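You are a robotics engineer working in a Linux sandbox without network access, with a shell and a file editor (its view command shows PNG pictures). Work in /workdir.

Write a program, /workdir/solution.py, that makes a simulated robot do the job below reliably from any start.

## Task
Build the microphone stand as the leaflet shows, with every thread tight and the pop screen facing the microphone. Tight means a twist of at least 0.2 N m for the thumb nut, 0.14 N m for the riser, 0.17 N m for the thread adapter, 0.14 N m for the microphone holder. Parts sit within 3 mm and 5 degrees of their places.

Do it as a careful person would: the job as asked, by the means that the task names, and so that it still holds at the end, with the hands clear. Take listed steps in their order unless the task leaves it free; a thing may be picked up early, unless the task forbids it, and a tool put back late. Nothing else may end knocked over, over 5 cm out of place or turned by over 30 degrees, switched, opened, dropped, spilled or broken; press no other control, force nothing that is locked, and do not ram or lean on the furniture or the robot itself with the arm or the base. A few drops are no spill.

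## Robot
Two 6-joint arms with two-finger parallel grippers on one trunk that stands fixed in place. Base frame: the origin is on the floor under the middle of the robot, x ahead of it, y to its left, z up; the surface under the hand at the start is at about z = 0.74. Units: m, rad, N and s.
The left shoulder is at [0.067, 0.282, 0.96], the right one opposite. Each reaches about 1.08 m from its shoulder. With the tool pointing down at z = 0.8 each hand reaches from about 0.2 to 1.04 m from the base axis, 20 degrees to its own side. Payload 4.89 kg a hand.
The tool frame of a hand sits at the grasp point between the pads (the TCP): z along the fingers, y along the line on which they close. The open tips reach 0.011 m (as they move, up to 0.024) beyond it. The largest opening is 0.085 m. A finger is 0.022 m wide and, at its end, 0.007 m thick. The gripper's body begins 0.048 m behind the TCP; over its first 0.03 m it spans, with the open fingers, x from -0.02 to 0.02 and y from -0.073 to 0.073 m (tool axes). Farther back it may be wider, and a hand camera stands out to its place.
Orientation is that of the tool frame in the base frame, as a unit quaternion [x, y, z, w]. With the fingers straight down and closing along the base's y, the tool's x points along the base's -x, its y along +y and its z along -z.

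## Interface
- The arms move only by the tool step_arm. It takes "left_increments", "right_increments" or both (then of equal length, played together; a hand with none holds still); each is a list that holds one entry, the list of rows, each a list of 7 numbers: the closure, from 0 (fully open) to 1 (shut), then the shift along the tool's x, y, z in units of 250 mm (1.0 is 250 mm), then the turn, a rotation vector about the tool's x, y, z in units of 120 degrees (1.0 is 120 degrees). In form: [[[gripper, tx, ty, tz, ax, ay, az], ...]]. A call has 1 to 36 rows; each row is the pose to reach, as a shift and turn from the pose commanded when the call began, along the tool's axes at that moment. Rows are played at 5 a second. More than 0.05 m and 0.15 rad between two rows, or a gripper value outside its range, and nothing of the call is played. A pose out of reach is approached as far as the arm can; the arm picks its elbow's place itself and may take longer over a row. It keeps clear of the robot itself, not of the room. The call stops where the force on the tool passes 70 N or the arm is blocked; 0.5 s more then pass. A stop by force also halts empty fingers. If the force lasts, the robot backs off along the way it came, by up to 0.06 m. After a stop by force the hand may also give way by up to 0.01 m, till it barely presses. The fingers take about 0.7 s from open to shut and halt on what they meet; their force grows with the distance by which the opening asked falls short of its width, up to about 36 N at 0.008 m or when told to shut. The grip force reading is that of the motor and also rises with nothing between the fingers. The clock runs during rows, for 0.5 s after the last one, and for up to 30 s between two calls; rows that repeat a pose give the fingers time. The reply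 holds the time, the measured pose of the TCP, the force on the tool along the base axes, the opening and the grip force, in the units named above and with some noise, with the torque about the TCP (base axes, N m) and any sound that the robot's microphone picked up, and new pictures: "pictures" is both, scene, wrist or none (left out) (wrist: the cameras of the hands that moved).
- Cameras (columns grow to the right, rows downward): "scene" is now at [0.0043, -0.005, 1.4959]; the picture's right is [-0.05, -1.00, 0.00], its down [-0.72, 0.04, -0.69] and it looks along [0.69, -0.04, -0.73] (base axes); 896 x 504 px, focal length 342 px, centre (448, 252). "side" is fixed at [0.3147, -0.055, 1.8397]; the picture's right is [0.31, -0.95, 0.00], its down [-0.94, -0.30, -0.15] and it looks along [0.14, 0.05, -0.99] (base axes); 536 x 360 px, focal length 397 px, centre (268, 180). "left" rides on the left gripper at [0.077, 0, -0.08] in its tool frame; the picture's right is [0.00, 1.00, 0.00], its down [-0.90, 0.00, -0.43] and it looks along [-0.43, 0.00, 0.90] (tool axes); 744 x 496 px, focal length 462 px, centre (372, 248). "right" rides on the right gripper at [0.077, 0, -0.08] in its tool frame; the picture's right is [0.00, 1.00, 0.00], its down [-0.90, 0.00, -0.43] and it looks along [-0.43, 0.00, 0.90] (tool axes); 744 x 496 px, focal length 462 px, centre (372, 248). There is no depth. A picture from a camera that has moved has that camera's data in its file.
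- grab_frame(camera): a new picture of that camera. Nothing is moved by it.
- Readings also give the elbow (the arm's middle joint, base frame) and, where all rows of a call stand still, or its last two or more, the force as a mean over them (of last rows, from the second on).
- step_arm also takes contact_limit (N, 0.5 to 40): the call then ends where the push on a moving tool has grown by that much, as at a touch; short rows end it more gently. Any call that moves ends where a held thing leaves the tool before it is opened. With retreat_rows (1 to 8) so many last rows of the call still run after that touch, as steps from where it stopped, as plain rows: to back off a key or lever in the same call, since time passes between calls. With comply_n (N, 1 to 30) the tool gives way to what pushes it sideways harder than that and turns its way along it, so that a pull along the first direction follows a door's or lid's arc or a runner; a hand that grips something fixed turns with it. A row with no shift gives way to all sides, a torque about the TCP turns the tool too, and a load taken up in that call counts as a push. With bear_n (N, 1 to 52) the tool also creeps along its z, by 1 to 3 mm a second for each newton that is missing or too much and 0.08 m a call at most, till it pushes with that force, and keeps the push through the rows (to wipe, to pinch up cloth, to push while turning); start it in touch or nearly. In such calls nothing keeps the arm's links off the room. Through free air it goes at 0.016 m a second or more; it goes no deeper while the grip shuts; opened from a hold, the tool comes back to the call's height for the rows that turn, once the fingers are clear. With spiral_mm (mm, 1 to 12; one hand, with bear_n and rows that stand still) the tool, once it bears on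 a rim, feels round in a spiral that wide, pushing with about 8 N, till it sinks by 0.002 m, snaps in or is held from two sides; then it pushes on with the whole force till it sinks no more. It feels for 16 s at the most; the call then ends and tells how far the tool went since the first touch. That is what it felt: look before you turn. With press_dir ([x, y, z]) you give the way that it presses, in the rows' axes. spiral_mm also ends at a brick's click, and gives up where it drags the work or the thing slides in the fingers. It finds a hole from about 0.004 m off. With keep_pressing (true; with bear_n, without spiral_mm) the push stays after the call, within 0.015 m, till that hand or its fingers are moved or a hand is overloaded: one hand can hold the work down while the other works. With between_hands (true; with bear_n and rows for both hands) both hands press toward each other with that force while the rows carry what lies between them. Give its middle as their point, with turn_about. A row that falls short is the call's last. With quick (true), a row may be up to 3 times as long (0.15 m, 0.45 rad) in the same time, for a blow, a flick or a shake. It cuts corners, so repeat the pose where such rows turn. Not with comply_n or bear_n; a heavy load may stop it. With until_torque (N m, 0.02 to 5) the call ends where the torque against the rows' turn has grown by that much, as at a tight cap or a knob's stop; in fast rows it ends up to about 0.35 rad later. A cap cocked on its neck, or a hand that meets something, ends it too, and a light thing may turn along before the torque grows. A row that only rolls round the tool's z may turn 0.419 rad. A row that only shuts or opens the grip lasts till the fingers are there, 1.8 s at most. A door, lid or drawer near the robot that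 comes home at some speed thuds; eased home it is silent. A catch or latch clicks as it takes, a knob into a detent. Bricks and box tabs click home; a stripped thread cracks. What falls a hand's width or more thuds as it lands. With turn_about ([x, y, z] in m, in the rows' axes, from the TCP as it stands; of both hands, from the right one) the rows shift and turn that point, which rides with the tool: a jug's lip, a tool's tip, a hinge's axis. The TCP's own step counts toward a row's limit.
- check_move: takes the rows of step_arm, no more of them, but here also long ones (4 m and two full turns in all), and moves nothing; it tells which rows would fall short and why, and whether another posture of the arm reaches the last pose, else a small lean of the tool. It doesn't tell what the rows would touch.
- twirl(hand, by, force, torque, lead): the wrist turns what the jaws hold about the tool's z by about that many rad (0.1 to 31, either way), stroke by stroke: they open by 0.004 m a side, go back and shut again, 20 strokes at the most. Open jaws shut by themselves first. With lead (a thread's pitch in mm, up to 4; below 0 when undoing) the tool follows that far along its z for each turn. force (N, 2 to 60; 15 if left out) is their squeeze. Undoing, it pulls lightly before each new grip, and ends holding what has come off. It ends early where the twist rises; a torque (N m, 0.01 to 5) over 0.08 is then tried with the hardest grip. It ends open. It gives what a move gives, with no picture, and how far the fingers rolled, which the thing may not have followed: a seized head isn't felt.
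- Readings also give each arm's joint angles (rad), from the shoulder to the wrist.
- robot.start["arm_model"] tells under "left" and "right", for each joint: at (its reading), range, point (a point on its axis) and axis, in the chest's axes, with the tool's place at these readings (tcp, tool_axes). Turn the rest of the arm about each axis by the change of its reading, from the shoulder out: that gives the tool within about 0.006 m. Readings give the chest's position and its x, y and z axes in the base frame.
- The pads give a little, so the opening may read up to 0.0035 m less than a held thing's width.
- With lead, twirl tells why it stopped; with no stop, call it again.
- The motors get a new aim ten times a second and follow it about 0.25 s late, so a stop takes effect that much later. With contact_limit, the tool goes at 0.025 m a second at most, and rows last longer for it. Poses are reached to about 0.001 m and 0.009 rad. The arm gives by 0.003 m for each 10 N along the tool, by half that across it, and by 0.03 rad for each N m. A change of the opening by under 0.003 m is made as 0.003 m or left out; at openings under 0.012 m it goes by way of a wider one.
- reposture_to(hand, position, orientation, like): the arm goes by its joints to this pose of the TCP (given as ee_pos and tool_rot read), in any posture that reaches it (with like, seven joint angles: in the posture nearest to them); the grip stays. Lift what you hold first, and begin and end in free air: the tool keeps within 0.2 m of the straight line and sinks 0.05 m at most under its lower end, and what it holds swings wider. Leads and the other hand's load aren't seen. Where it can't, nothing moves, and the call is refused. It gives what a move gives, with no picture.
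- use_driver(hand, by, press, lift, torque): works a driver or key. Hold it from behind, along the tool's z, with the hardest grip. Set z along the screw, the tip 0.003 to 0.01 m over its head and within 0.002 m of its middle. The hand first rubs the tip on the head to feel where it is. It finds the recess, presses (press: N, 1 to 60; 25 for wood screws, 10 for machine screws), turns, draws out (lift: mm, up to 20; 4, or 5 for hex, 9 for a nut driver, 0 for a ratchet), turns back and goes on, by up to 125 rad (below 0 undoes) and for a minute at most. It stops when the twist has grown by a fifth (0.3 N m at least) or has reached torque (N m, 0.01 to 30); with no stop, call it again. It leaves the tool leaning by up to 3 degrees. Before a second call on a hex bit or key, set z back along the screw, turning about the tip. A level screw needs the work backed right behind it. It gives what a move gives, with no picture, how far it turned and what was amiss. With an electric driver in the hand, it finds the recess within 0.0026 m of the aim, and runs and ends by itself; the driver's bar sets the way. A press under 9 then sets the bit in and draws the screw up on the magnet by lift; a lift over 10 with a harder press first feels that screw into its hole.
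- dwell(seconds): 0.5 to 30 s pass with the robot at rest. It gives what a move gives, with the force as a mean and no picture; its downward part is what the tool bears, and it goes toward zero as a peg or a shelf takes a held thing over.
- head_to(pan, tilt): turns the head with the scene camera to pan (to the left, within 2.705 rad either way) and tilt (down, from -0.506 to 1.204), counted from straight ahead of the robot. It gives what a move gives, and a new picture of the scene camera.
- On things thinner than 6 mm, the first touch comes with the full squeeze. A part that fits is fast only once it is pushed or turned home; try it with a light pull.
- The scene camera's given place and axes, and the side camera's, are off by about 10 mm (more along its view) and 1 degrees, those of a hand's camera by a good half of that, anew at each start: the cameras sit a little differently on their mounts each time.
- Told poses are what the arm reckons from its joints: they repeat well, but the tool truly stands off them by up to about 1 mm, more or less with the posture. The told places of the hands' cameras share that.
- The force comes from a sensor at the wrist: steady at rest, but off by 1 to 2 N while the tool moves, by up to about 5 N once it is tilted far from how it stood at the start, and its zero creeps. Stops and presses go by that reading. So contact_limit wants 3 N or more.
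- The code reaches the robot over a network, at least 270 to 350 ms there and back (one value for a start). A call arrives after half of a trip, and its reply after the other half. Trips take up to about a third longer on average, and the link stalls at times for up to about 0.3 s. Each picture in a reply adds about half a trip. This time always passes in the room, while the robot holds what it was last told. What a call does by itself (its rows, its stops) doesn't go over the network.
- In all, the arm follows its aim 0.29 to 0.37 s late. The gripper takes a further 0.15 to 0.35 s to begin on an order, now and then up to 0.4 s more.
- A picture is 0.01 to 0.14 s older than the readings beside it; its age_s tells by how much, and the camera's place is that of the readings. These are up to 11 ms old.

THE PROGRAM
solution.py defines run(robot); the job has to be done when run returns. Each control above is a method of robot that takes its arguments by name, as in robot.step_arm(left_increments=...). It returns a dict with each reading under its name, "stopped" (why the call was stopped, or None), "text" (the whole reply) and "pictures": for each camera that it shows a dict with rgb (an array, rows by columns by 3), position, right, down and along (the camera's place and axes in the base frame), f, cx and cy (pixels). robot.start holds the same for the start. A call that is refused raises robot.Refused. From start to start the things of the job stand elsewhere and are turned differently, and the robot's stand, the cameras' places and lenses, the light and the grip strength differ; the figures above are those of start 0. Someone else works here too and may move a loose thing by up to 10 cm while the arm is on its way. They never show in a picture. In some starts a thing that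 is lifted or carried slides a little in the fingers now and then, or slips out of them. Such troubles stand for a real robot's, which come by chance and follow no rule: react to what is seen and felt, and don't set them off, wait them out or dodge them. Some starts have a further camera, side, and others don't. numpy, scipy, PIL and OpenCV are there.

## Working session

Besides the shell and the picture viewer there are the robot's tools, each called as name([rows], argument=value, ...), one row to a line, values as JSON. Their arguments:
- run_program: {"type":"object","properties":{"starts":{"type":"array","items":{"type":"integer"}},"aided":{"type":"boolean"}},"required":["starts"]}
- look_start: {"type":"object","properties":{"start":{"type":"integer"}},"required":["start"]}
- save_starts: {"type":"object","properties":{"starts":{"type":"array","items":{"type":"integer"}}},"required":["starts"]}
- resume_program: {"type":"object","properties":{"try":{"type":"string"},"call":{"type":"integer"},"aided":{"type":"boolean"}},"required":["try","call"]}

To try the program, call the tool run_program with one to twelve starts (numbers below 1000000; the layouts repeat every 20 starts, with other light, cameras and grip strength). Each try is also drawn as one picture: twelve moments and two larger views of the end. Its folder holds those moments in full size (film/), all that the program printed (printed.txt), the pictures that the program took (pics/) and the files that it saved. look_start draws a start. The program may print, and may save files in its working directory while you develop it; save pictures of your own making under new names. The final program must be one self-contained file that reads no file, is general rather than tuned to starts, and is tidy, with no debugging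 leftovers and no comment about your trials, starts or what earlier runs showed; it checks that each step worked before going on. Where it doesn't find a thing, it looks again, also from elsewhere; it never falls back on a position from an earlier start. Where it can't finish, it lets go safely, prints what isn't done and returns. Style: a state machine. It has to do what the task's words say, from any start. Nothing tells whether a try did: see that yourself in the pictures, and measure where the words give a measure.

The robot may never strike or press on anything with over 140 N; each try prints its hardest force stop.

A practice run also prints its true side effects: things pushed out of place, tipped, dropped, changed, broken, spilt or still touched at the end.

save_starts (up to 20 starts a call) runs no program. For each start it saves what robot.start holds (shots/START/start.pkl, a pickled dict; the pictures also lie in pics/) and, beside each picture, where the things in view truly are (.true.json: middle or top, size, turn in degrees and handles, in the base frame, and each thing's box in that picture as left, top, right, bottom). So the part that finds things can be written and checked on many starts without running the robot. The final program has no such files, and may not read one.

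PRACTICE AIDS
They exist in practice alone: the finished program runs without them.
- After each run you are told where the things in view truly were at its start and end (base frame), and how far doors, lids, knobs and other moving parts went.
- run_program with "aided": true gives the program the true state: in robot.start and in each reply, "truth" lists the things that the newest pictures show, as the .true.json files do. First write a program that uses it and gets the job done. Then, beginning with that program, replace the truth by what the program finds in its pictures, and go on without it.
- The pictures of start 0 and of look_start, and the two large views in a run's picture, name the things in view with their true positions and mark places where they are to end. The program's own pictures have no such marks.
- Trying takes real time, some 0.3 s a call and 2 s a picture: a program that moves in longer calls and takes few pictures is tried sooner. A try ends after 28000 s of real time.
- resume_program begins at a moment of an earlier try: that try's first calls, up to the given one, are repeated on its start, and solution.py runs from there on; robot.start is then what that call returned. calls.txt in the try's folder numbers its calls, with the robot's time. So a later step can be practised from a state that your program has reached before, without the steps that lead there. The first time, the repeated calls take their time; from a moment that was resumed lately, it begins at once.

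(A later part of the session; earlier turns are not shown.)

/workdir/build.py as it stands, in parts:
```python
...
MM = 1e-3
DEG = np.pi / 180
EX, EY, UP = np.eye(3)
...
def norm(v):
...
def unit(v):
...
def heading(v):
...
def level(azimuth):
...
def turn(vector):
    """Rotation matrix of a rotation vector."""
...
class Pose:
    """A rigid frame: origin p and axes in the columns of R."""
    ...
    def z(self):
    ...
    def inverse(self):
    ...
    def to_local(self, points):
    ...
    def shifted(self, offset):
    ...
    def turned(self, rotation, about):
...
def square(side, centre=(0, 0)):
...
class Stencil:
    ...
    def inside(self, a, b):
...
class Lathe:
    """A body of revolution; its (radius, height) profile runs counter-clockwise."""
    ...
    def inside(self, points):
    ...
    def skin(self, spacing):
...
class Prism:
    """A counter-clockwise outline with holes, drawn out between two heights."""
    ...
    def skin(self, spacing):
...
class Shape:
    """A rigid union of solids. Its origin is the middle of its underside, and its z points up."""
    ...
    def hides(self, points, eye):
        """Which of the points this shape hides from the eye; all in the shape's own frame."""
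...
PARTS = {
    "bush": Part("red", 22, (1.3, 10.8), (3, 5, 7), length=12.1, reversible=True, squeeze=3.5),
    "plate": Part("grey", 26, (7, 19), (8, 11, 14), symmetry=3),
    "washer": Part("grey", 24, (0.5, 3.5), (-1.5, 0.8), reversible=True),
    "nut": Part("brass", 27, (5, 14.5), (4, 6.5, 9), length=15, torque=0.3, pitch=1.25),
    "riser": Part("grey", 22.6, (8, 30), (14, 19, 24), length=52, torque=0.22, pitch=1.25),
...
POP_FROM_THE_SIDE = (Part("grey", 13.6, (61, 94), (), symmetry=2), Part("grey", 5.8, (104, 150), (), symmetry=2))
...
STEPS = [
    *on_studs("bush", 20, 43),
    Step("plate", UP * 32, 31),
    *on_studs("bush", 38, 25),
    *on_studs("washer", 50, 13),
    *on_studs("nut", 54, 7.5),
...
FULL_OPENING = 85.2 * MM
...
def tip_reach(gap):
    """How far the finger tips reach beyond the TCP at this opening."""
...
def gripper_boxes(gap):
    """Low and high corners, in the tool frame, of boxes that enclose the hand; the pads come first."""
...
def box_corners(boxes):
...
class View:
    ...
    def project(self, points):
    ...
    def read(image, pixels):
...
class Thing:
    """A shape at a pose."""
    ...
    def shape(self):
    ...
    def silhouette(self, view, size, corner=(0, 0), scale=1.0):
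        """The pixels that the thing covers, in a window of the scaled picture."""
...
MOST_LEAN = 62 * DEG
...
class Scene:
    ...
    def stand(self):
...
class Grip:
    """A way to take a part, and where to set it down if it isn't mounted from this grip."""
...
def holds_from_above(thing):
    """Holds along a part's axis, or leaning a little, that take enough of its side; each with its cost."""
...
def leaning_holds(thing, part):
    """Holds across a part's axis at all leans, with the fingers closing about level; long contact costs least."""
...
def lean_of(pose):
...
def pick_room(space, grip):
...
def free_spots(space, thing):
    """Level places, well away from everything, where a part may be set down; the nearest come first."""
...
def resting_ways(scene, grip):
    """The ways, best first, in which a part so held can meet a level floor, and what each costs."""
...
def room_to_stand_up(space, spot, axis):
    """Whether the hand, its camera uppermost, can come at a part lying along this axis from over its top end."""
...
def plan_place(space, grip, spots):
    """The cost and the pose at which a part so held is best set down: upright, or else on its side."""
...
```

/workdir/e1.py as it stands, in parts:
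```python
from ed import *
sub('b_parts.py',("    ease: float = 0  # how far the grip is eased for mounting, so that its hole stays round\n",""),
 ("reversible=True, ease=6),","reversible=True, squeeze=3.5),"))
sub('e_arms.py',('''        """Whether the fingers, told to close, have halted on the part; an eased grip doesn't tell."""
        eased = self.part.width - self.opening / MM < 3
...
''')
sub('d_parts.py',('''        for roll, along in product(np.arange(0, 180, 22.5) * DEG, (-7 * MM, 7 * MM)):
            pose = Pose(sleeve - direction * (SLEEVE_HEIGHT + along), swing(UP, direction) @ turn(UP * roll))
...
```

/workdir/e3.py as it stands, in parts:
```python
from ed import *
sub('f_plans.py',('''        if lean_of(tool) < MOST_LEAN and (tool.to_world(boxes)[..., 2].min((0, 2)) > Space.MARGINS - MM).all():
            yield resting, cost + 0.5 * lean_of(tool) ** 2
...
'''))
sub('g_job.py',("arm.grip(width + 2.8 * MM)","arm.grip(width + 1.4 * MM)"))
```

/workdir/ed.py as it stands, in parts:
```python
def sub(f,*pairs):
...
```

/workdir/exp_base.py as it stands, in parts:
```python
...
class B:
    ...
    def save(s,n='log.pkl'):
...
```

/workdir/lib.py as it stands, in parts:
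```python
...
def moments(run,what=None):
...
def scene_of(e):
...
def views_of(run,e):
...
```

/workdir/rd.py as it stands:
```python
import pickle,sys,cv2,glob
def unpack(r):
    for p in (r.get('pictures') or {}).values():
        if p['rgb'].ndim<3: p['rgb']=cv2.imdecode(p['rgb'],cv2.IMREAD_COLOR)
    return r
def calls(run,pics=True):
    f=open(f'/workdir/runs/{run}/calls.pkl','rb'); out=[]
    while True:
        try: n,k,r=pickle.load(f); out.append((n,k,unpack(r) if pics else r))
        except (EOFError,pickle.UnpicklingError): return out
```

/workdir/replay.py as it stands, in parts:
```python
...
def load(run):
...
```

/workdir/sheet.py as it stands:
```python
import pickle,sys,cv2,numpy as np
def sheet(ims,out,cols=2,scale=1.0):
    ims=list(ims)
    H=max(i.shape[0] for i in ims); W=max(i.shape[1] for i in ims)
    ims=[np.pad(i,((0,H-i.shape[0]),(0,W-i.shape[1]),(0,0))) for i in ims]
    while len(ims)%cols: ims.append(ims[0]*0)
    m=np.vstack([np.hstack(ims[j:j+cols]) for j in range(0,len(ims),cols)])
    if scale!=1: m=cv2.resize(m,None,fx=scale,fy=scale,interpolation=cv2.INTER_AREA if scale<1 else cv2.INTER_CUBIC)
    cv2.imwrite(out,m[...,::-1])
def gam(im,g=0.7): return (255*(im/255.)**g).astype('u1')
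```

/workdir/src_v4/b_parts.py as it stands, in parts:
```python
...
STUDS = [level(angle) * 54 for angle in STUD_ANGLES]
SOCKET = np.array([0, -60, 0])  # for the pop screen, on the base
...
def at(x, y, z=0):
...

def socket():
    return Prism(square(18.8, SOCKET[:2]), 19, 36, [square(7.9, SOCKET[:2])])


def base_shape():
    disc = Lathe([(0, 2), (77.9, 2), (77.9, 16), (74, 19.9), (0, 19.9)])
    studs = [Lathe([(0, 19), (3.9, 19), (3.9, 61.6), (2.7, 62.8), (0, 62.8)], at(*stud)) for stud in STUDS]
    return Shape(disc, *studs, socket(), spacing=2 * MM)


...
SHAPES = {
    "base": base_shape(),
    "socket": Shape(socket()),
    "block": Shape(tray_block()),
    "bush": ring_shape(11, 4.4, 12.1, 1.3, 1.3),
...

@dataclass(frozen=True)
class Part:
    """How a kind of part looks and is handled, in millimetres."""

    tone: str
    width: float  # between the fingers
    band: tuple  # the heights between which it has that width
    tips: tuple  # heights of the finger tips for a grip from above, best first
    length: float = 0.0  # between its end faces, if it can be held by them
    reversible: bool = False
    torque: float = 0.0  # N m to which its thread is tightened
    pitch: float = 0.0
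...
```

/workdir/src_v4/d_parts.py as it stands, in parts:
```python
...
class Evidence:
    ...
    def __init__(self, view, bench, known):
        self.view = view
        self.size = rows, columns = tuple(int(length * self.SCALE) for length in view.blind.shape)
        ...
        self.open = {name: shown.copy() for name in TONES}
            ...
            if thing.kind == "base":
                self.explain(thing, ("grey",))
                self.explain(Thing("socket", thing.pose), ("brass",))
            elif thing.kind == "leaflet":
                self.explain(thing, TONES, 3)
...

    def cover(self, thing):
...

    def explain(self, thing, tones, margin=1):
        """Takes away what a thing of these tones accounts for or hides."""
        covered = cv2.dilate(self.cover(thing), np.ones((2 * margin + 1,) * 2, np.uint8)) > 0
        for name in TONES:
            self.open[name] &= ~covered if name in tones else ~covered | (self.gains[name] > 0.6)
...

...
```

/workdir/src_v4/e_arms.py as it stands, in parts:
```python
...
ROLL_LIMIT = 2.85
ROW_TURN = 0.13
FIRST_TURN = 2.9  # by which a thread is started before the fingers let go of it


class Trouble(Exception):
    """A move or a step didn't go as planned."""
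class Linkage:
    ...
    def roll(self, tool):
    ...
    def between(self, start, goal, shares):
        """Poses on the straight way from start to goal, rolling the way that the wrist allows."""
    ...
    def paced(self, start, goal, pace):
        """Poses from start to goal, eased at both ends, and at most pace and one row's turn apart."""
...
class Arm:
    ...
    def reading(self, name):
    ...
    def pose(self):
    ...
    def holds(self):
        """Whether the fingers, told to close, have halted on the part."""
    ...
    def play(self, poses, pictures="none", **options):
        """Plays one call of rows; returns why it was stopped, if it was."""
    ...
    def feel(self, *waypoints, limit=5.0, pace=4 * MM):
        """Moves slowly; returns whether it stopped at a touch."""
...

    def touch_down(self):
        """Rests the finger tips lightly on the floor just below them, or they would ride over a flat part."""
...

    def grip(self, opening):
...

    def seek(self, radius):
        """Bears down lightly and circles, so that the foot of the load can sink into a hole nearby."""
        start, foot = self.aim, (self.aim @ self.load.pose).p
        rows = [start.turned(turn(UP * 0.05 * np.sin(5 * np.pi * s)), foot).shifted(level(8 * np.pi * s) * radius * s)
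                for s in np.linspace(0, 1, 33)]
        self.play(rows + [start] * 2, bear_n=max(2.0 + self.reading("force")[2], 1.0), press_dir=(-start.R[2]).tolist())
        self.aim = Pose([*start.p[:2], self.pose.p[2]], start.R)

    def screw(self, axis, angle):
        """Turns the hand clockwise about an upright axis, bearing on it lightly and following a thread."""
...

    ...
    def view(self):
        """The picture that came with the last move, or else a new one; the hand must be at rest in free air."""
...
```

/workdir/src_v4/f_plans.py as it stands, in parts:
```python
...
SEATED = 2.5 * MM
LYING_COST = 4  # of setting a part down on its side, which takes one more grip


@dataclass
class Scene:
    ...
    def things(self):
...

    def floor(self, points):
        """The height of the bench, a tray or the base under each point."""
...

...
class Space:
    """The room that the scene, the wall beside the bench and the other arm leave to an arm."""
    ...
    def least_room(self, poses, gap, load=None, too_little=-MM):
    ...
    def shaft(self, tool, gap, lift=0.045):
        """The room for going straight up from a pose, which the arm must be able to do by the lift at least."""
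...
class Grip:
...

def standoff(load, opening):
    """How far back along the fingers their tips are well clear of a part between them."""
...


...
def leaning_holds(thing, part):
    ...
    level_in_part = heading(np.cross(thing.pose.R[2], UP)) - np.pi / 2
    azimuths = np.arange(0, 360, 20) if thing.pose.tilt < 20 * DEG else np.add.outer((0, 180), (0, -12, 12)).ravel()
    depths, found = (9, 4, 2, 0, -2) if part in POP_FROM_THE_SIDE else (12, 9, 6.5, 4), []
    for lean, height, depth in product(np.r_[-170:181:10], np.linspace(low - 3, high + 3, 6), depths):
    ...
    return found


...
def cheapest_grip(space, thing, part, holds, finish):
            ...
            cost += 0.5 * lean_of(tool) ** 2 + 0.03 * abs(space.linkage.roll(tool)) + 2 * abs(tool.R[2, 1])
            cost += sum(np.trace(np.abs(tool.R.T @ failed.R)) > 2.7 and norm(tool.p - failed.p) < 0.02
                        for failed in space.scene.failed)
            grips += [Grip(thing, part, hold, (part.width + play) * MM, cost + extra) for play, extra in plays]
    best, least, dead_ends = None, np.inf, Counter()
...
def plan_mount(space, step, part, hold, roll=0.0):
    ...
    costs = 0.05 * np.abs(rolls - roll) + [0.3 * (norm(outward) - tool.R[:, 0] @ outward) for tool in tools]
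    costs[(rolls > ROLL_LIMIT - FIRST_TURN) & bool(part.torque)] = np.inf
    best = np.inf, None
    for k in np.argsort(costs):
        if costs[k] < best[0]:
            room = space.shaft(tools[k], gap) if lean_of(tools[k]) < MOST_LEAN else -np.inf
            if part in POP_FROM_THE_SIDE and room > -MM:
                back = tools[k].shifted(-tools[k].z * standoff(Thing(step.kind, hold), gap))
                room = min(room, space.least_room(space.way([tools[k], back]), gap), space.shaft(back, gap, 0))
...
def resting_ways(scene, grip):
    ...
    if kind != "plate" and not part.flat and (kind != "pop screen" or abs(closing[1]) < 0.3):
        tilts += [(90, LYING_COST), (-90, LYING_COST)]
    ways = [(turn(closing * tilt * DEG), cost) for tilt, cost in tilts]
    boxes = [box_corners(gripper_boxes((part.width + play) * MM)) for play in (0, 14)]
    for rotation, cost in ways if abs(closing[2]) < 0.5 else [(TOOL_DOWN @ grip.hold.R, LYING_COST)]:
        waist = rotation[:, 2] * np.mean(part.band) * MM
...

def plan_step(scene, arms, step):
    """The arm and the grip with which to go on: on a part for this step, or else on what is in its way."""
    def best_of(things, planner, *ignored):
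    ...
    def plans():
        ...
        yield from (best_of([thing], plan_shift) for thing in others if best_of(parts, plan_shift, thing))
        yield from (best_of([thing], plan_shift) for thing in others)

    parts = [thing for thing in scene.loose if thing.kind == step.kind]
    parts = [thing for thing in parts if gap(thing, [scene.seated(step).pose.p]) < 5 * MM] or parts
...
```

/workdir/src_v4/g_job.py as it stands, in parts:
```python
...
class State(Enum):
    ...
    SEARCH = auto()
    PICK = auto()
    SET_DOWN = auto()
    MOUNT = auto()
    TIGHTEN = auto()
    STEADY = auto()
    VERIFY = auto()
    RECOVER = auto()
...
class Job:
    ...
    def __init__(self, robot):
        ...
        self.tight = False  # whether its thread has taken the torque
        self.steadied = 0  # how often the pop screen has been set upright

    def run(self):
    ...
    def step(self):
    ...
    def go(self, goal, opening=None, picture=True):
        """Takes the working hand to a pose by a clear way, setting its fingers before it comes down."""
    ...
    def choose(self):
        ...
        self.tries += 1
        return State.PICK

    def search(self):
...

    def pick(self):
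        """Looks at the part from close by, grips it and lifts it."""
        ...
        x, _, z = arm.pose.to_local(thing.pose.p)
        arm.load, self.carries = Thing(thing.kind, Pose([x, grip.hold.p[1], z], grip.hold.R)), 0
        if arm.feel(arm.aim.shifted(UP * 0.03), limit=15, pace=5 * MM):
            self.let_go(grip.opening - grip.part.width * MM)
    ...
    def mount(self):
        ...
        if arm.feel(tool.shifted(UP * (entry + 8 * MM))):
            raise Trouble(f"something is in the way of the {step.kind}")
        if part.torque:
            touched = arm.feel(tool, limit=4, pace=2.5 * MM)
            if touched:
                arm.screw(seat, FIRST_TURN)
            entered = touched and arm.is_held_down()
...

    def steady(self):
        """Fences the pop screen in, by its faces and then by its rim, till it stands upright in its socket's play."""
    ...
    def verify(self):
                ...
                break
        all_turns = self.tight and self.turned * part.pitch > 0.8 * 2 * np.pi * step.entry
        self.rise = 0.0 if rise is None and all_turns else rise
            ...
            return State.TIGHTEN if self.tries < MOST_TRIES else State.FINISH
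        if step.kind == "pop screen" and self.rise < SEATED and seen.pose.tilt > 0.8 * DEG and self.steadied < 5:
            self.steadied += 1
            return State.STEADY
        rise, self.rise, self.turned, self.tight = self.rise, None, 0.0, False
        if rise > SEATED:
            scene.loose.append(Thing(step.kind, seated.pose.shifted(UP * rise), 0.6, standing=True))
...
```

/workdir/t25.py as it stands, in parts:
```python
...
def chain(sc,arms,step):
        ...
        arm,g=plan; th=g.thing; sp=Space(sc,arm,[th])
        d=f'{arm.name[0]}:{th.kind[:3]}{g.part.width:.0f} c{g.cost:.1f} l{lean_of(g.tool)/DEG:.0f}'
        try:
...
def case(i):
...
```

```bash
cd /workdir && cat ed.py && python3 - <<'E'
from ed import *
sub('e_arms.py',
("FIRST_TURN = 2.9  # by which a thread is started before the fingers let go of it\n",
 "FIRST_TURN = 2.9  # by which a thread is started before the fingers let go of it\nTWIST = 15 * DEG  # to either side, by which a ring is eased over the tip of a stud\nTWIST_DEPTH = 8 * MM\n"),
('''    def screw(self, axis, angle):''',
'''    def twist_down(self, start):
        """Sinks slowly from this pose, turning the load to and fro so that its hole can't catch on a stud's tip."""
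        axis, angles = (start @ self.load.pose).p, np.tile([1, 2, 1, 0, -1, -2, -1, 0], 2) * TWIST / 2
        depths = np.linspace(0, TWIST_DEPTH, len(angles))
        rows = [start.turned(turn(UP * angle), axis).shifted(-UP * depth) for angle, depth in zip(angles, depths)]
        self.play(self.linkage.paced(self.aim, start, 3 * MM) + rows, contact_limit=12)

    def screw(self, axis, angle):'''),
('''    def touch_down(self):''',
'''    def trim(self):
        """Each move ends a little off its aim, so the truth lies between the last picture's pose and this one."""
        self.aim = self.linkage.between(self.aim, self.pose, [0.5])[0]

    def touch_down(self):'''))
sub('f_plans.py',
('''    costs[(rolls > ROLL_LIMIT - FIRST_TURN) & bool(part.torque)] = np.inf
''','''    costs[(rolls > ROLL_LIMIT - FIRST_TURN) & bool(part.torque)] = np.inf
    costs[(np.abs(rolls) > ROLL_LIMIT - TWIST) & part.flat] = np.inf
'''),
('''            if part in POP_FROM_THE_SIDE and room > -MM:
''','''            if part.flat and room > -MM:
                tip = tools[k].shifted(UP * (step.entry * MM - TWIST_DEPTH))
                room = min(room, space.least_room([tip.turned(turn(UP * way * TWIST), seat.p) for way in (-1, 1)], gap))
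            if part in POP_FROM_THE_SIDE and room > -MM:
'''))
sub('g_job.py',
("    STEADY = auto()\n","    PRESS = auto()\n    STEADY = auto()\n"),
("        self.steadied = 0  # how often the pop screen has been set upright\n","        self.touch_ups = 0  # how often it has been pressed or steadied on its seat\n"),
('''            raise Trouble(f"something is in the way of the {step.kind}")
''','''            raise Trouble(f"something is in the way of the {step.kind}")
        arm.trim()
        if part.flat:
            arm.twist_down(tool.shifted(UP * (entry + MM)))
'''),
('''    def steady(self):''','''    def press(self):
        """Presses a ring that hangs cocked on its stud level and home, with the finger tips astride the stud."""
        arm, seated, gap = self.arm, self.scene.seated(self.step), 14 * MM
        space, position = Space(self.scene, arm), seated.pose.p + UP * (seated.shape.height + tip_reach(gap))
        tools = [arm.linkage.tool(position, -UP, roll) for roll in np.roll([0, 1.6, -1.6], self.touch_ups)]
        tool = max(tools, key=lambda tool: min(space.shaft(tool.shifted(UP * 0.01), FULL_OPENING / 2), 4 * MM))
        self.go(tool.shifted(UP * 0.03), gap, picture=False)
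        arm.feel(tool, limit=8, pace=2 * MM)
        arm.feel(tool.shifted(UP * 0.03), limit=15)
        arm.grip(FULL_OPENING / 2)
        return State.VERIFY

    def steady(self):'''),
('''        if step.kind == "pop screen" and self.rise < SEATED and seen.pose.tilt > 0.8 * DEG and self.steadied < 5:
            self.steadied += 1
            return State.STEADY
        rise, self.rise, self.turned, self.tight = self.rise, None, 0.0, False
''','''        self.touch_ups += 1
        if part.flat and self.rise > SEATED and self.touch_ups <= 3:
            return State.PRESS
        if step.kind == "pop screen" and self.rise < SEATED and seen.pose.tilt > 0.8 * DEG and self.touch_ups <= 5:
            return State.STEADY
        rise, self.rise, self.turned, self.tight, self.touch_ups = self.rise, None, 0.0, False, 0
'''))
E
grep -n "steadied" src/*.py exp_*.py | head; IDS="8 44" OMP_NUM_THREADS=1 python3 t25.py 5 60 bush washer nut
```

```text
def sub(f,*pairs):
    s=open('/workdir/src/'+f).read()
    for a,b in pairs:
        assert s.count(a)==1,(f,s.count(a),a)
        s=s.replace(a,b)
    open('/workdir/src/'+f,'w').write(s)
def between(f,a,b,new):
    s=open('/workdir/src/'+f).read()
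    assert s.count(a)==1,(f,s.count(a),a)
    i=s.index(a); j=s.index(b,i+1) if b else len(s)
    open('/workdir/src/'+f,'w').write(s[:i]+new+s[j:])
src/g_job.py:48:        self.touch_ups = 0  # how often it has been pressed or steadied on its seat
exp_a.py:12:            count[0]+=1; sc.done=0; self.steadied=0; arm=self.arm
5 8 44 nut flip tray [0.73 0.28] r314 NOPLAN 2s
5 44 46 nut flip tray [0.73 0.3 ] r340 NOPLAN 4s
```

```bash
cd /workdir && python3 - <<'E'
from ed import *
sub('g_job.py',
('''        all_turns = self.tight and''','''        self.touch_ups += 1
        if part.flat and (rise is None or rise > SEATED) and self.touch_ups <= 2:
            return State.PRESS
        all_turns = self.tight and'''),
('''        self.touch_ups += 1
        if part.flat and self.rise > SEATED and self.touch_ups <= 3:
            return State.PRESS
''',''),
("        rise, self.rise, self.turned, self.tight, self.touch_ups = self.rise, None, 0.0, False, 0\n","        rise, self.rise, self.turned, self.tight = self.rise, None, 0.0, False\n"),
("        arm.load, self.carries = Thing(thing.kind, Pose([x, grip.hold.p[1], z], grip.hold.R)), 0\n",
 "        arm.load = Thing(thing.kind, Pose([x, grip.hold.p[1], z], grip.hold.R))\n        self.carries = self.touch_ups = 0\n"),
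("        self.touch_ups = 0  # how often it has been pressed or steadied on its seat\n","        self.touch_ups = 0  # how often it has been checked on its seat\n"))
E
cat > t34.py <<'E'
import sys; a=sys.argv[1:]; sys.argv=['x']+a[:1]+['60']+a[2:]
from t25 import *
import t25
for i in map(int,a[1].split(',')):
    run,kind,mode,where,t,sc=case(i); print(i,kind,mode,'z',t.skin[:,2].min()-sc.bench.height,'tilt',t.pose.tilt/DEG,'on base',sc.base.pose.to_local(t.middle)*1e3,'on tray',sc.fixtures['washer tray'].pose.to_local(t.middle)*1e3,'base yaw',heading(sc.base.pose.R[:,0])/DEG,'done',sc.done)
    for arm in ARMS[run]:
        sp=Space(sc,arm,[t]); part=PARTS[kind]; H=holds_from_above(t)+leaning_holds(t,part)
        H=[(h,c) for h,c in H if lean_of(t.pose@h.inverse())<MOST_LEAN]
        R=[(h,c) for h,c in H if list(resting_ways(sc,Grip(t,part,h,0.)))]
        ok=lambda H:[round(lean_of(t.pose@h.inverse())/DEG) for h,c in H[::3] if pick_room(sp,Grip(t,part,h,(part.width+9)*MM))>-.7*MM]
        print('  ',arm.name,'holds',len(H),'restable',len(R),Counter(round(lean_of(t.pose@h.inverse())/DEG) for h,c in R),'clear',Counter(ok(H)),'both',Counter(ok(R)),'spots',len(free_spots(sp,t)))
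E
OMP_NUM_THREADS=1 python3 t34.py 5 8,44 bush washer nut
```

```text
8 nut flip z 0.009000000000000008 tilt 180.0 on base [ 269.22 -161.33   16.35] on tray [17.34 47.89 16.5 ] base yaw 104.7373092920669 done 12
   left holds 1710 restable 528 Counter({50: 204, 60: 204, 40: 66, 30: 54}) clear Counter() both Counter() spots 9
   right holds 1710 restable 528 Counter({50: 204, 60: 204, 40: 66, 30: 54}) clear Counter() both Counter() spots 4
44 nut flip z 0.009000000000000008 tilt 180.0 on base [-340.15    5.59   15.68] on tray [16.15 69.27 16.5 ] base yaw -101.5232339962811 done 12
   left holds 1710 restable 528 Counter({50: 204, 60: 204, 40: 66, 30: 54}) clear Counter({10: 12, 0: 10, 20: 6, 40: 4, 30: 2, 50: 1}) both Counter({40: 2, 50: 1}) spots 7
   right holds 1710 restable 528 Counter({50: 204, 60: 204, 40: 66, 30: 54}) clear Counter({40: 4, 30: 2, 50: 1}) both Counter({40: 2, 50: 1}) spots 2
```

```bash
cd /workdir && python3 - <<'E'
from ed import *
sub('f_plans.py',
("    azimuths = np.arange(0, 360, 20) if thing.pose.tilt < 20 * DEG else np.add.outer((0, 180), (0, -12, 12)).ravel()\n",
 "    on_end = abs(thing.pose.z[2]) > np.cos(20 * DEG)\n    azimuths = np.arange(0, 360, 20) if on_end else np.add.outer((0, 180), (0, -12, 12)).ravel()\n"))
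E
(IDS="8 44 39 9 47" OMP_NUM_THREADS=1 python3 t25.py 5 60 bush washer nut & IDS="2 14 58" OMP_NUM_THREADS=1 python3 t25.py 6 60 bush washer nut collar; wait); OMP_NUM_THREADS=1 python3 t34.py 5 9,28,39,47,52 bush washer nut | cut -c1-250
```

```text
6 2 46 nut flip tray [0.57 0.38] r420 NOPLAN 6s
5 8 44 nut flip tray [0.73 0.28] r314 NOPLAN 8s
5 44 46 nut flip tray [0.73 0.3 ] r340 NOPLAN 7s
6 14 32 nut flip base [0.64 0.08] r133 l:nut27 c7.0 l50>90 | l:nut27 c1.1 l60>0 | l:nut27 c0.2 l0 10s
5 39 33 bush lie base [0.81 0.  ] r95 NOPLAN 3s
6 58 37 nut flip tray [0.61 0.2 ] r282 l:nut27 c6.1 l60>90 | r:nut27 c1.2 l30>0 | r:nut27 c0.0 l0 10s
5 9 32 bush stand base [ 0.59 -0.01] r39 NOPLAN 22s
5 47 33 nut stand base [ 0.71 -0.03] r44 NOPLAN 29s
9 bush stand z 0.020000000000000018 tilt 0.0 on base [ 11.95 -37.57  26.11] on tray [  25.57 -236.17   26.95] base yaw 115.23706655306574 done 6
   left holds 5454 restable 1743 Counter({60: 378, 0: 285, 10: 252, 7: 216, 50: 180, 14: 144, 40: 108, 20: 108, 30: 72}) clear Counter() both Counter() spots 10
   right holds 5454 restable 1743 Counter({60: 378, 0: 285, 10: 252, 7: 216, 50: 180, 14: 144, 40: 108, 20: 108, 30: 72}) clear Counter() both Counter() spots 10
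28 washer stand z 0.020000000000000018 tilt 0.0 on base [-37.65  14.99  22.55] on tray [  26.14 -253.37   22.84] base yaw -18.78669821356713 done 9
   left holds 5202 restable 2934 Counter({50: 612, 40: 576, 60: 480, 30: 438, 20: 396, 10: 180, 0: 108, 14: 72, 7: 72}) clear Counter() both Counter() spots 10
   right holds 5202 restable 2934 Counter({50: 612, 40: 576, 60: 480, 30: 438, 20: 396, 10: 180, 0: 108, 14: 72, 7: 72}) clear Counter() both Counter() spots 10
39 bush lie z 0.0 tilt 90.0 on base [-27.44 -90.95  10.91] on tray [ 139.46 -278.26   12.18] base yaw 97.97782962950025 done 6
   left holds 1704 restable 750 Counter({16: 156, 10: 90, 32: 88, 23: 84, 12: 72, 41: 44, 30: 44, 20: 42, 0: 36, 51: 32, 40: 22, 61: 16, 50: 16, 60: 8}) clear Counter() both Counter() spots 10
   right holds 1704 restable 750 Counter({16: 156, 10: 90, 32: 88, 23: 84, 12: 72, 41: 44, 30: 44, 20: 42, 0: 36, 51: 32, 40: 22, 61: 16, 50: 16, 60: 8}) clear Counter() both Counter() spots 10
47 nut stand z 0.020000000000000018 tilt 0.0 on base [-43.27   9.67  27.38] on tray [  41.32 -308.83   28.71] base yaw 97.90037654812468 done 12
   left holds 5526 restable 3222 Counter({60: 594, 50: 594, 10: 360, 30: 342, 0: 306, 40: 306, 20: 288, 14: 216, 7: 216}) clear Counter() both Counter() spots 10
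   right holds 5526 restable 3222 Counter({60: 594, 50: 594, 10: 360, 30: 342, 0: 306, 40: 306, 20: 288, 14: 216, 7: 216}) clear Counter() both Counter() spots 10
52 washer stand z 0.020000000000000018 tilt 0.0 on base [36.2  12.94 21.85] on tray [ -91.25 -222.11   22.  ] base yaw 104.72615583997282 done 9
   left holds 5202 restable 2934 Counter({50: 612, 40: 576, 60: 480, 30: 438, 20: 396, 10: 180, 0: 108, 14: 72, 7: 72}) clear Counter() both Counter() spots 10
   right holds 5202 restable 2934 Counter({50: 612, 40: 576, 60: 480, 30: 438, 20: 396, 10: 180, 0: 108, 14: 72, 7: 72}) clear Counter() both Counter() spots 5
```

```bash
cd /workdir && cat > t35.py <<'E'
from lib import *
from PIL import Image
ims=[]
for run,n in [('018_start47',305),('017_start38',95),('018_start50',123),('018_start52',283)]:
    e=[e for e in moments(run,'take_in') if e['n']>=n][0]; sc=scene_of(e)
    for v in views_of(run,e)[:3:2]:
        size=v.blind.shape; m=sc.base.silhouette(v,size)>0
        for t in sc.stand[1:]: m&=cv2.dilate(t.silhouette(v,size),np.ones((3,3),np.uint8))==0
        g=cv2.GaussianBlur(v.rgb[...,1].astype(np.float32),(0,0),.9); r=np.log((g+4)/(np.median(g[m])+4))
        col=gam(v.rgb).copy(); col[m&(r>.45)]=(255,255,0); col[m&(r<-.25)]=(255,0,255); col[m&(r<-.45)]=(255,0,0)
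        c=v.project(sc.base.pose.p+UP*.03); M=np.array([[1.6,0,(115-c[0])*1.6],[0,1.6,(115-c[1])*1.6]])
        ims+=[cv2.warpAffine(x,M,(368,368))[::-1,::-1] for x in (gam(v.rgb),col)]
Image.fromarray(np.concatenate([np.concatenate(ims[i:i+4],1) for i in range(0,len(ims),4)])).save('v.png')
E
OMP_NUM_THREADS=1 python3 t35.py
```

```text
(no output)
```

View /workdir/v.png

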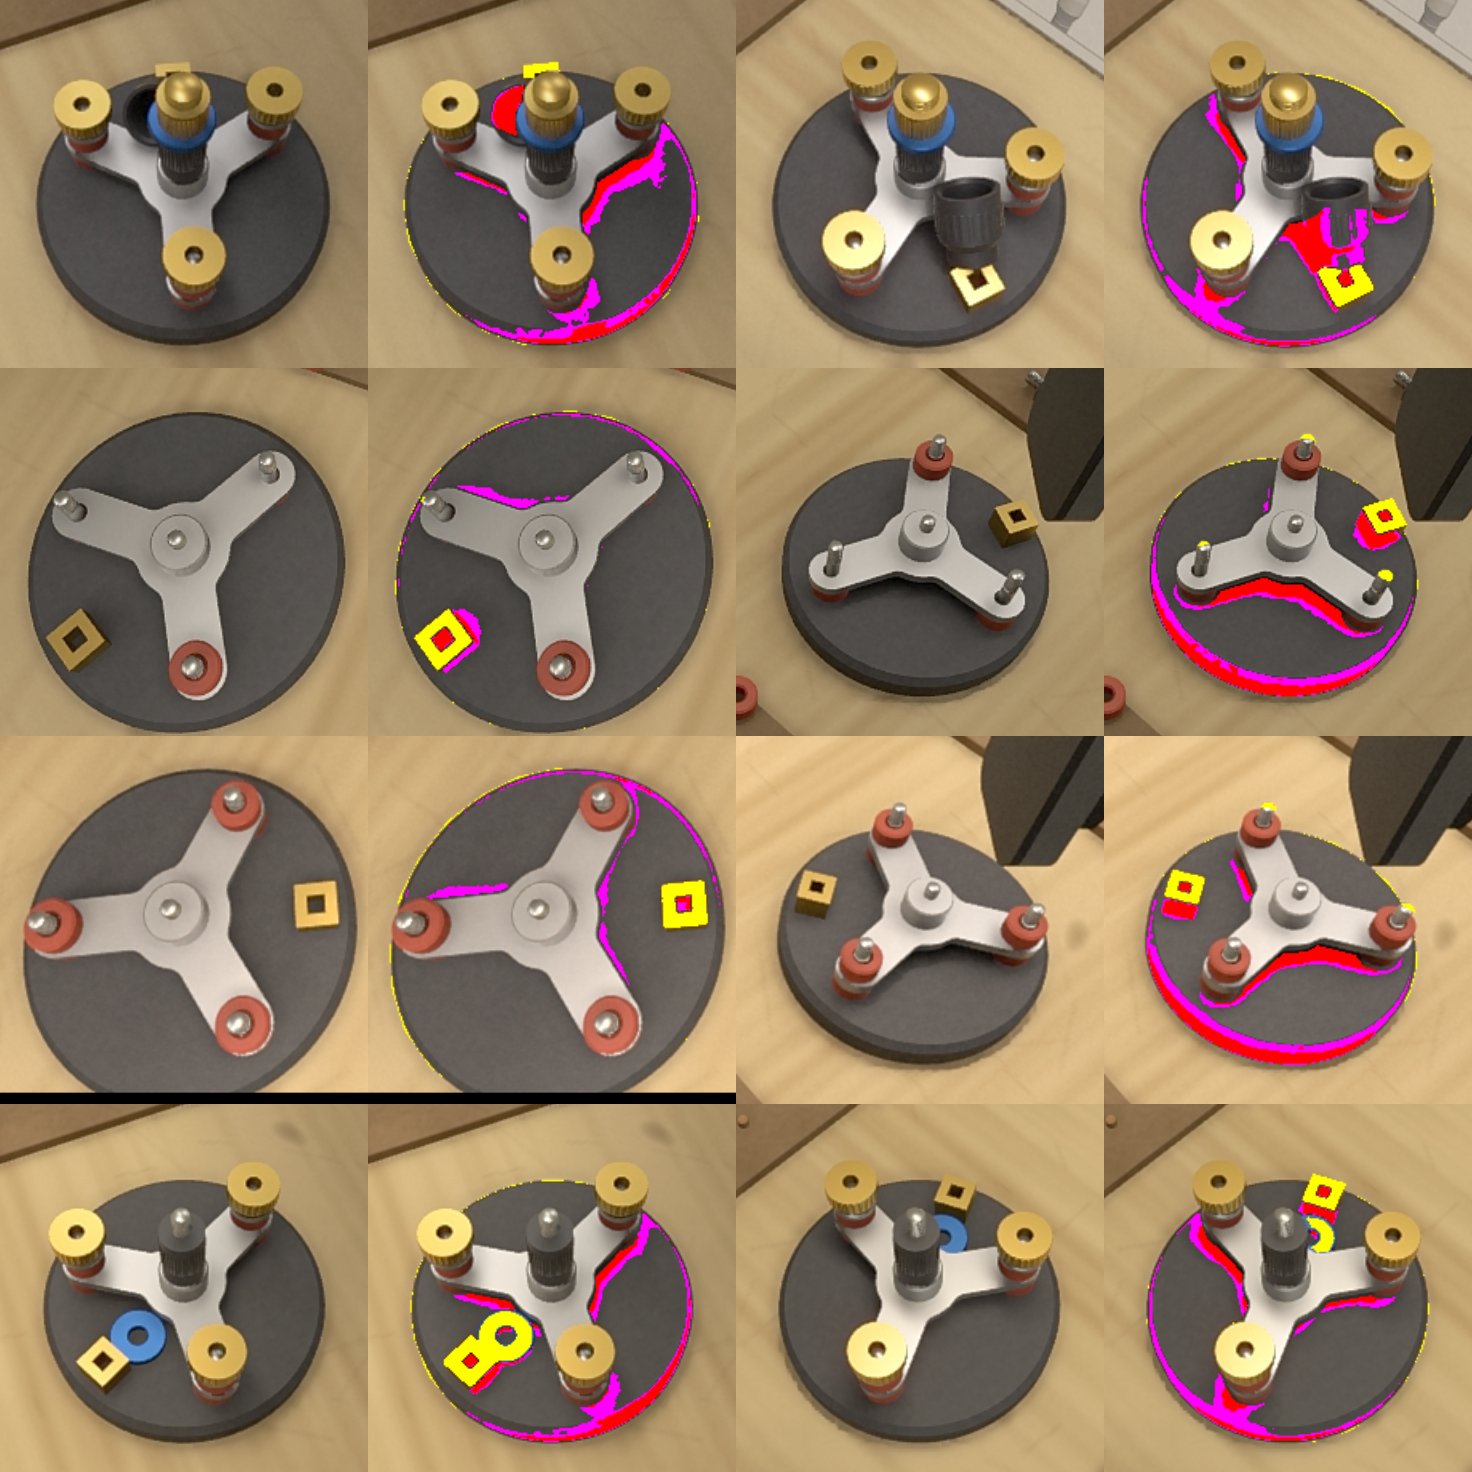

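```bash
cd /workdir && grep -n '"socket"' src/*.py; python3 - <<'E'
from ed import *
sub('b_parts.py',
('''def socket():
    return Prism(square(18.8, SOCKET[:2]), 19, 36, [square(7.9, SOCKET[:2])])


def base_shape():
    disc = Lathe([(0, 2), (77.9, 2), (77.9, 16), (74, 19.9), (0, 19.9)])
    studs = [Lathe([(0, 19), (3.9, 19), (3.9, 61.6), (2.7, 62.8), (0, 62.8)], at(*stud)) for stud in STUDS]
    return Shape(disc, *studs, socket(), spacing=2 * MM)
''','''def base_fittings():
    studs = [Lathe([(0, 19), (3.9, 19), (3.9, 61.6), (2.7, 62.8), (0, 62.8)], at(*stud)) for stud in STUDS]
    return *studs, Prism(square(18.8, SOCKET[:2]), 19, 36, [square(7.9, SOCKET[:2])])
'''),
('''    "base": base_shape(),
    "socket": Shape(socket()),
''','''    "base": Shape(Lathe([(0, 2), (77.9, 2), (77.9, 16), (74, 19.9), (0, 19.9)]), *base_fittings(), spacing=2 * MM),
    "fittings": Shape(*base_fittings()),
'''))
sub('d_parts.py',
('''                self.explain(thing, ("grey",))
                self.explain(Thing("socket", thing.pose), ("brass",))
''','''                self.explain(thing, ("grey",), spared=self.shine_on(thing))
                self.explain(Thing("fittings", thing.pose), ("grey", "brass"))
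'''),
('''    def explain(self, thing, tones, margin=1):
        """Takes away what a thing of these tones accounts for or hides."""
        covered = cv2.dilate(self.cover(thing), np.ones((2 * margin + 1,) * 2, np.uint8)) > 0
''','''    def shine_on(self, base):
        """The pixels of the dark base that are far brighter than most of it, as those of a metal part are."""
        within = cv2.erode(self.cover(base), np.ones((5, 5), np.uint8)) > 0
        light = cv2.pyrDown(self.view.rgb[..., 1])[:self.size[0], :self.size[1]]
        return within & (light > 1.7 * np.median(light[within])) if within.any() else within

    def explain(self, thing, tones, margin=1, spared=False):
        """Takes away what a thing of these tones accounts for or hides."""
        covered = cv2.dilate(self.cover(thing), np.ones((2 * margin + 1,) * 2, np.uint8)) > spared
'''))
sub('f_plans.py',
('''        tilts += [(90, LYING_COST), (-90, LYING_COST)]
''','''        tilts += [(90, LYING_COST), (-90, LYING_COST)]
    if kind != "pop screen" and not part.reversible and grip.thing.pose.tilt > 150 * DEG:
        tilts += [(180, 3 * LYING_COST)]
'''),
('''            cost += sum(np.trace(np.abs(tool.R.T @ failed.R)) > 2.7 and norm(tool.p - failed.p) < 0.02
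                        for failed in space.scene.failed)
''','''            cost += space.scene.failures_at(tool)
'''),
('''    def floor(self, points):''','''    def failures_at(self, tool):
        return sum(np.trace(np.abs(tool.R.T @ pose.R)) > 2.7 and norm(tool.p - pose.p) < 0.02 for pose in self.failed)

    def floor(self, points):'''),
('''def standoff(load, opening):''','''@dataclass
class Drag:
    """A pose of the shut hand on top of a part, and the shift by which it draws the part into the open."""

    thing: Thing
    tool: Pose
    shift: np.ndarray
    cost: float


def standoff(load, opening):'''),
('''def plan_step(scene, arms, step):
    """The arm and the grip with which to go on: on a part for this step, or else on what is in its way."""''',
'''def open_ways(space, thing):
    """Level shifts by which a part can slide over its floor to where it has more room, each with that room."""
    def overlap(shift):
        return sum(other.shape.inside(other.pose.to_local(skin + shift)).sum() for other in near)

    def room(shift):
        return min(obstacles.query((skin + shift)[:, :2])[0].min(), 0.04)

    scene, skin, found = space.scene, thing.skin + UP * MM, []
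    near = [other for other in scene.things if other is not thing and norm(other.middle - thing.middle) < 0.35]
    obstacles = KDTree(space.things[space.things[:, 2] > skin[:, 2].min() + MM, :2])
    floor, most = scene.floor(thing.middle), overlap(0) + 1
    for way in map(level, np.arange(0, 360, 15) * DEG):
        shifts = []
        for length in np.arange(4 * MM, 0.04 + thing.shape.reach / 2, 4 * MM):
            ahead = thing.middle + way * (length + 4 * MM)
            if overlap(way * length) > most or scene.floor(ahead) != floor or not scene.bench.holds(ahead, 0.05):
                break
            shifts.append(way * length)
        found += [(shift, room(shift)) for shift in shifts[:2:-3]]
    return [(shift, gain) for shift, gain in found if gain > room(0) + 2 * MM]


def plan_drag(space, thing):
    """A way to draw a part that can't be gripped out of its corner, or None."""
    tips, drags = box_corners(gripper_boxes(0)[:4]).reshape(-1, 3), []
    for (shift, room), lead in product(open_ways(space, thing), (0, 0.35, 0.7)):
        anchor = thing.middle + unit(shift) * lead * thing.shape.reach
        under = thing.skin[norm((thing.skin - anchor)[:, :2]) < 7 * MM]
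        if len(under) < 6:
            continue
        for (lean, aside), roll in product([(0, 0), *product((20, 40), (0, 45, -45))], np.arange(-2.4, 2.5, 0.8)):
            pointing = -UP * np.cos(lean * DEG) - level(heading(shift) + aside * DEG) * np.sin(lean * DEG)
            axes = space.linkage.tool(anchor, pointing, roll).R
            heights = tips @ axes[2]
            lowest = axes @ tips[heights < heights.min() + MM].mean(0)
            tool = Pose(np.r_[anchor[:2], under[:, 2].max()] - lowest, axes)
            cost = lead * (1 if thing.shape.round else -1) + 0.02 * lean + 0.05 * abs(roll) - 100 * room
            drags.append(Drag(thing, tool, shift, cost + 3 * space.scene.failures_at(tool)))
    for drag in sorted(drags, key=lambda each: each.cost)[:4000]:
        poses = [drag.tool.shifted(drag.shift * share) for share in np.linspace(0, 1, 5)]
        backs = [pose.shifted(-pose.z * back) for pose in poses[::4] for back in (0.015, DRAG_STANDOFF)]
        if space.least_room(poses + backs, 0, None, 0) > 0 and all(space.shaft(pose, 0, 0) > 0 for pose in backs[1::2]):
            return drag
    return None


def plan_step(scene, arms, step):
    """The arm and the grip or drag with which to go on: on a part for this step, or else on what is in its way."""'''),
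('''        yield from (best_of([thing], plan_shift) for thing in others)

''','''        yield best_of(parts, plan_drag)
        yield from (best_of([thing], plan_shift) for thing in others)

'''),
("LYING_COST = 4  # of setting a part down on its side, which takes one more grip\n",
 "LYING_COST = 4  # of setting a part down on its side, which takes one more grip\nDRAG_STANDOFF = 0.03\n"))
sub('e_arms.py',
('''    def seek(self, radius):
        """Bears down lightly and circles, so that the foot of the load can sink into a hole nearby."""
        start, foot = self.aim, (self.aim @ self.load.pose).p
        rows = [start.turned(turn(UP * 0.05 * np.sin(5 * np.pi * s)), foot).shifted(level(8 * np.pi * s) * radius * s)
                for s in np.linspace(0, 1, 33)]
        self.play(rows + [start] * 2, bear_n=max(2.0 + self.reading("force")[2], 1.0), press_dir=(-start.R[2]).tolist())
        self.aim = Pose([*start.p[:2], self.pose.p[2]], start.R)
''','''    def rub(self, poses, force):
        """Plays level rows while bearing down with this force."""
        self.play(poses, bear_n=max(force + self.reading("force")[2], 1.0), press_dir=(-self.aim.R[2]).tolist())
        self.aim = Pose([*self.aim.p[:2], self.pose.p[2]], self.aim.R)

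    def seek(self, radius):
        """Bears down lightly and circles, so that the foot of the load can sink into a hole nearby."""
        start, foot = self.aim, (self.aim @ self.load.pose).p
        rows = [start.turned(turn(UP * 0.05 * np.sin(5 * np.pi * s)), foot).shifted(level(8 * np.pi * s) * radius * s)
                for s in np.linspace(0, 1, 33)]
        self.rub(rows + [start] * 2, 2.0)
'''))
sub('g_job.py',
("    PICK = auto()\n","    DRAG = auto()\n    PICK = auto()\n"),
("        return State.PICK\n","        return State.PICK if isinstance(self.grip, Grip) else State.DRAG\n"),
('''    def pick(self):''','''    def drag(self):
        """Bears on a part with the shut fingers and draws it to where it can be gripped."""
        arm, drag = self.arm, self.grip
        tool, back = drag.tool, -drag.tool.z * DRAG_STANDOFF
        self.scene.failed.append(tool)
        self.go(tool.shifted(back), 0.0, picture=False)
        if not arm.feel(tool.shifted(back / 5)):
            arm.feel(tool.shifted(-UP * 3 * MM), limit=4, pace=1.5 * MM)
        if abs(arm.pose.p[2] - tool.p[2]) < 4 * MM:
            arm.rub([arm.aim.shifted(drag.shift * share) for share in np.clip(np.linspace(-0.1, 1.1, 30), 0, 1)], 4.0)
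            drag.thing.pose = drag.thing.pose.shifted(drag.shift)
        arm.feel(arm.aim.shifted(back), limit=15)
        self.leads.append(drag.thing.middle)
        return State.CHOOSE

    def pick(self):'''))
s=open('t25.py').read()
s=s.replace("        d=f'{arm.name[0]}:{th.kind[:3]}","        if isinstance(g,Drag): out.append(f'DRAG {arm.name[0]} {g.shift[:2]*1e3} l{lean_of(g.tool)/DEG:.0f} c{g.cost:.1f}'); th.pose=th.pose.shifted(g.shift); sc.failed.append(g.tool); continue\n        d=f'{arm.name[0]}:{th.kind[:3]}")
open('t25.py','w').write(s)
E
(IDS="8 44 39 9 47 28" OMP_NUM_THREADS=1 python3 t25.py 5 60 bush washer nut & IDS="2 23" OMP_NUM_THREADS=1 python3 t25.py 6 60 bush washer nut collar;  IDS="34 37 52" OMP_NUM_THREADS=1 python3 t25.py 5 60 bush washer nut; wait)
```

```text
src/b_parts.py:84:    "socket": Shape(socket()),
src/d_parts.py:41:                self.explain(Thing("socket", thing.pose), ("brass",))
6 2 46 nut flip tray [0.57 0.38] r420 r:nut27 c12.7 l10>180 | l:nut27 c12.5 l0>180 | r:nut27 c12.5 l0>180 | l:nut27 c12.5 l0>180 | r:nut27 c12.5 l0>180 | l:nut27 c12.5 l0>180 | LOOP 48s
5 8 44 nut flip tray [0.73 0.28] r314 l:nut27 c13.3 l0>180 | l:nut27 c12.5 l0>180 | l:nut27 c12.5 l0>180 | l:nut27 c12.5 l0>180 | l:nut27 c12.5 l0>180 | l:nut27 c12.5 l0>180 | LOOP 55s
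6 23 31 collar stand base [ 0.74 -0.02] r51 DRAG r [16.   27.71] l40 c-2.2 | l:col30 c2.4 l0 26s
5 34 44 washer stand base [ 0.63 -0.04] r19 NOPLAN 28s
5 37 46 washer stand base [ 0.62 -0.03] r36 NOPLAN 25s
5 52 44 washer stand base [0.62 0.01] r38 DRAG l [-27.71  16.  ] l0 c-3.1 | l:was24 c0.6 l0 25s
5 44 46 nut flip tray [0.73 0.3 ] r340 l:nut27 c12.5 l0>180 | l:nut27 c12.5 l0>180 | l:nut27 c12.5 l0>180 | l:nut27 c12.5 l0>180 | l:nut27 c12.5 l0>180 | l:nut27 c12.5 l0>180 | LOOP 131s
5 39 33 bush lie base [0.81 0.  ] r95 DRAG l [ -0. -32.] l0 c-1.6 | l:bus22 c5.5 l16>90 | l:bus22 c2.1 l30>180 | l:bus22 c0.2 l0 14s
5 9 32 bush stand base [ 0.59 -0.01] r39 DRAG r [ 8.28 30.91] l0 c-0.9 | l:bus22 c1.3 l0 25s
5 47 33 nut stand base [ 0.71 -0.03] r44 DRAG r [-22.63 -22.63] l0 c-3.7 | r:nut27 c0.1 l0 35s
5 28 27 washer stand base [ 0.54 -0.02] r41 DRAG r [-16.    27.71] l0 c-3.4 | l:was24 c0.6 l0 25s
```

```bash
cd /workdir && cat > t36.py <<'E'
import sys; sys.argv=['x','5','60','bush','washer','nut']
from t25 import *
run,kind,mode,where,t,sc=case(8); arms=ARMS[run]; step=STEPS[sc.done]
arm,g=plan_step(sc,arms,step); sc.loose.remove(t); t=Thing('nut',g.place,.8,True); sc.loose.append(t); print('now at',t.middle,'base',sc.base.pose.p,'bench',sc.bench.low,sc.bench.high)
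for arm in arms:
    sp=Space(sc,arm,[t]); part=PARTS[kind]; H=leaning_holds(t,part); spots=free_spots(sp,t); print(np.array(spots)[:,:2].tolist() if spots else None)
    print([[int(room_to_stand_up(sp,s,level(a))) for a in np.arange(0,360,45)*DEG] for s in spots])
    seen=set()
    for h,c in H:
        tool=t.pose@h.inverse(); g=Grip(t,part,h,(part.width+9)*MM)
        if lean_of(tool)>MOST_LEAN: continue
        w=[x for x in resting_ways(sc,g) if x[1]<10]; key=(round(lean_of(tool)/DEG),*np.round(h.p[::2]*1e3))
        if w and key not in seen and (r:=pick_room(sp,g))>-.7*MM:
            seen.add(key); print(arm.name,key,round(c,2),round(r*1e3,1),[round(x[1],1) for x in w],plan_place(sp,g,spots)[0])
E
OMP_NUM_THREADS=1 timeout 500 python3 t36.py | cut -c1-330 | head -40
```

```text
now at [0.93 0.28 0.75] base [ 0.65 -0.02  0.74] bench [ 0.5  -0.62] [1.24 0.57]
[[0.932536776573071, 0.27879506973966356], [0.932536776573071, 0.21879506973966356], [0.932536776573071, 0.33879506973966356], [0.892536776573071, 0.17879506973966355], [0.812536776573071, 0.01879506973966355], [0.852536776573071, 0.05879506973966356], [0.772536776573071, 0.05879506973966356], [0.812536776573071, -0.041204930260
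[[0, 0, 0, 0, 0, 0, 0, 0], [0, 0, 0, 0, 0, 0, 0, 0], [0, 0, 0, 0, 0, 0, 0, 0], [0, 0, 0, 0, 0, 0, 0, 0], [0, 0, 0, 0, 0, 0, 0, 0], [0, 0, 0, 0, 0, 0, 0, 0], [0, 0, 0, 0, 0, 0, 0, 0], [0, 0, 1, 0, 0, 0, 0, 0], [0, 0, 1, 0, 0, 0, 0, 0]]
left (50, np.float64(2.0), np.float64(16.0)) 1.69 12.0 [np.float64(4.2)] 12.380771774733384
[[0.812536776573071, 0.01879506973966355], [0.772536776573071, 0.05879506973966356], [0.792536776573071, -0.08120493026033643], [0.812536776573071, -0.14120493026033643]]
[[0, 0, 0, 0, 0, 0, 0, 0], [0, 0, 0, 0, 0, 0, 0, 0], [0, 0, 0, 0, 0, 0, 0, 0], [0, 0, 0, 0, 0, 0, 0, 0]]
```

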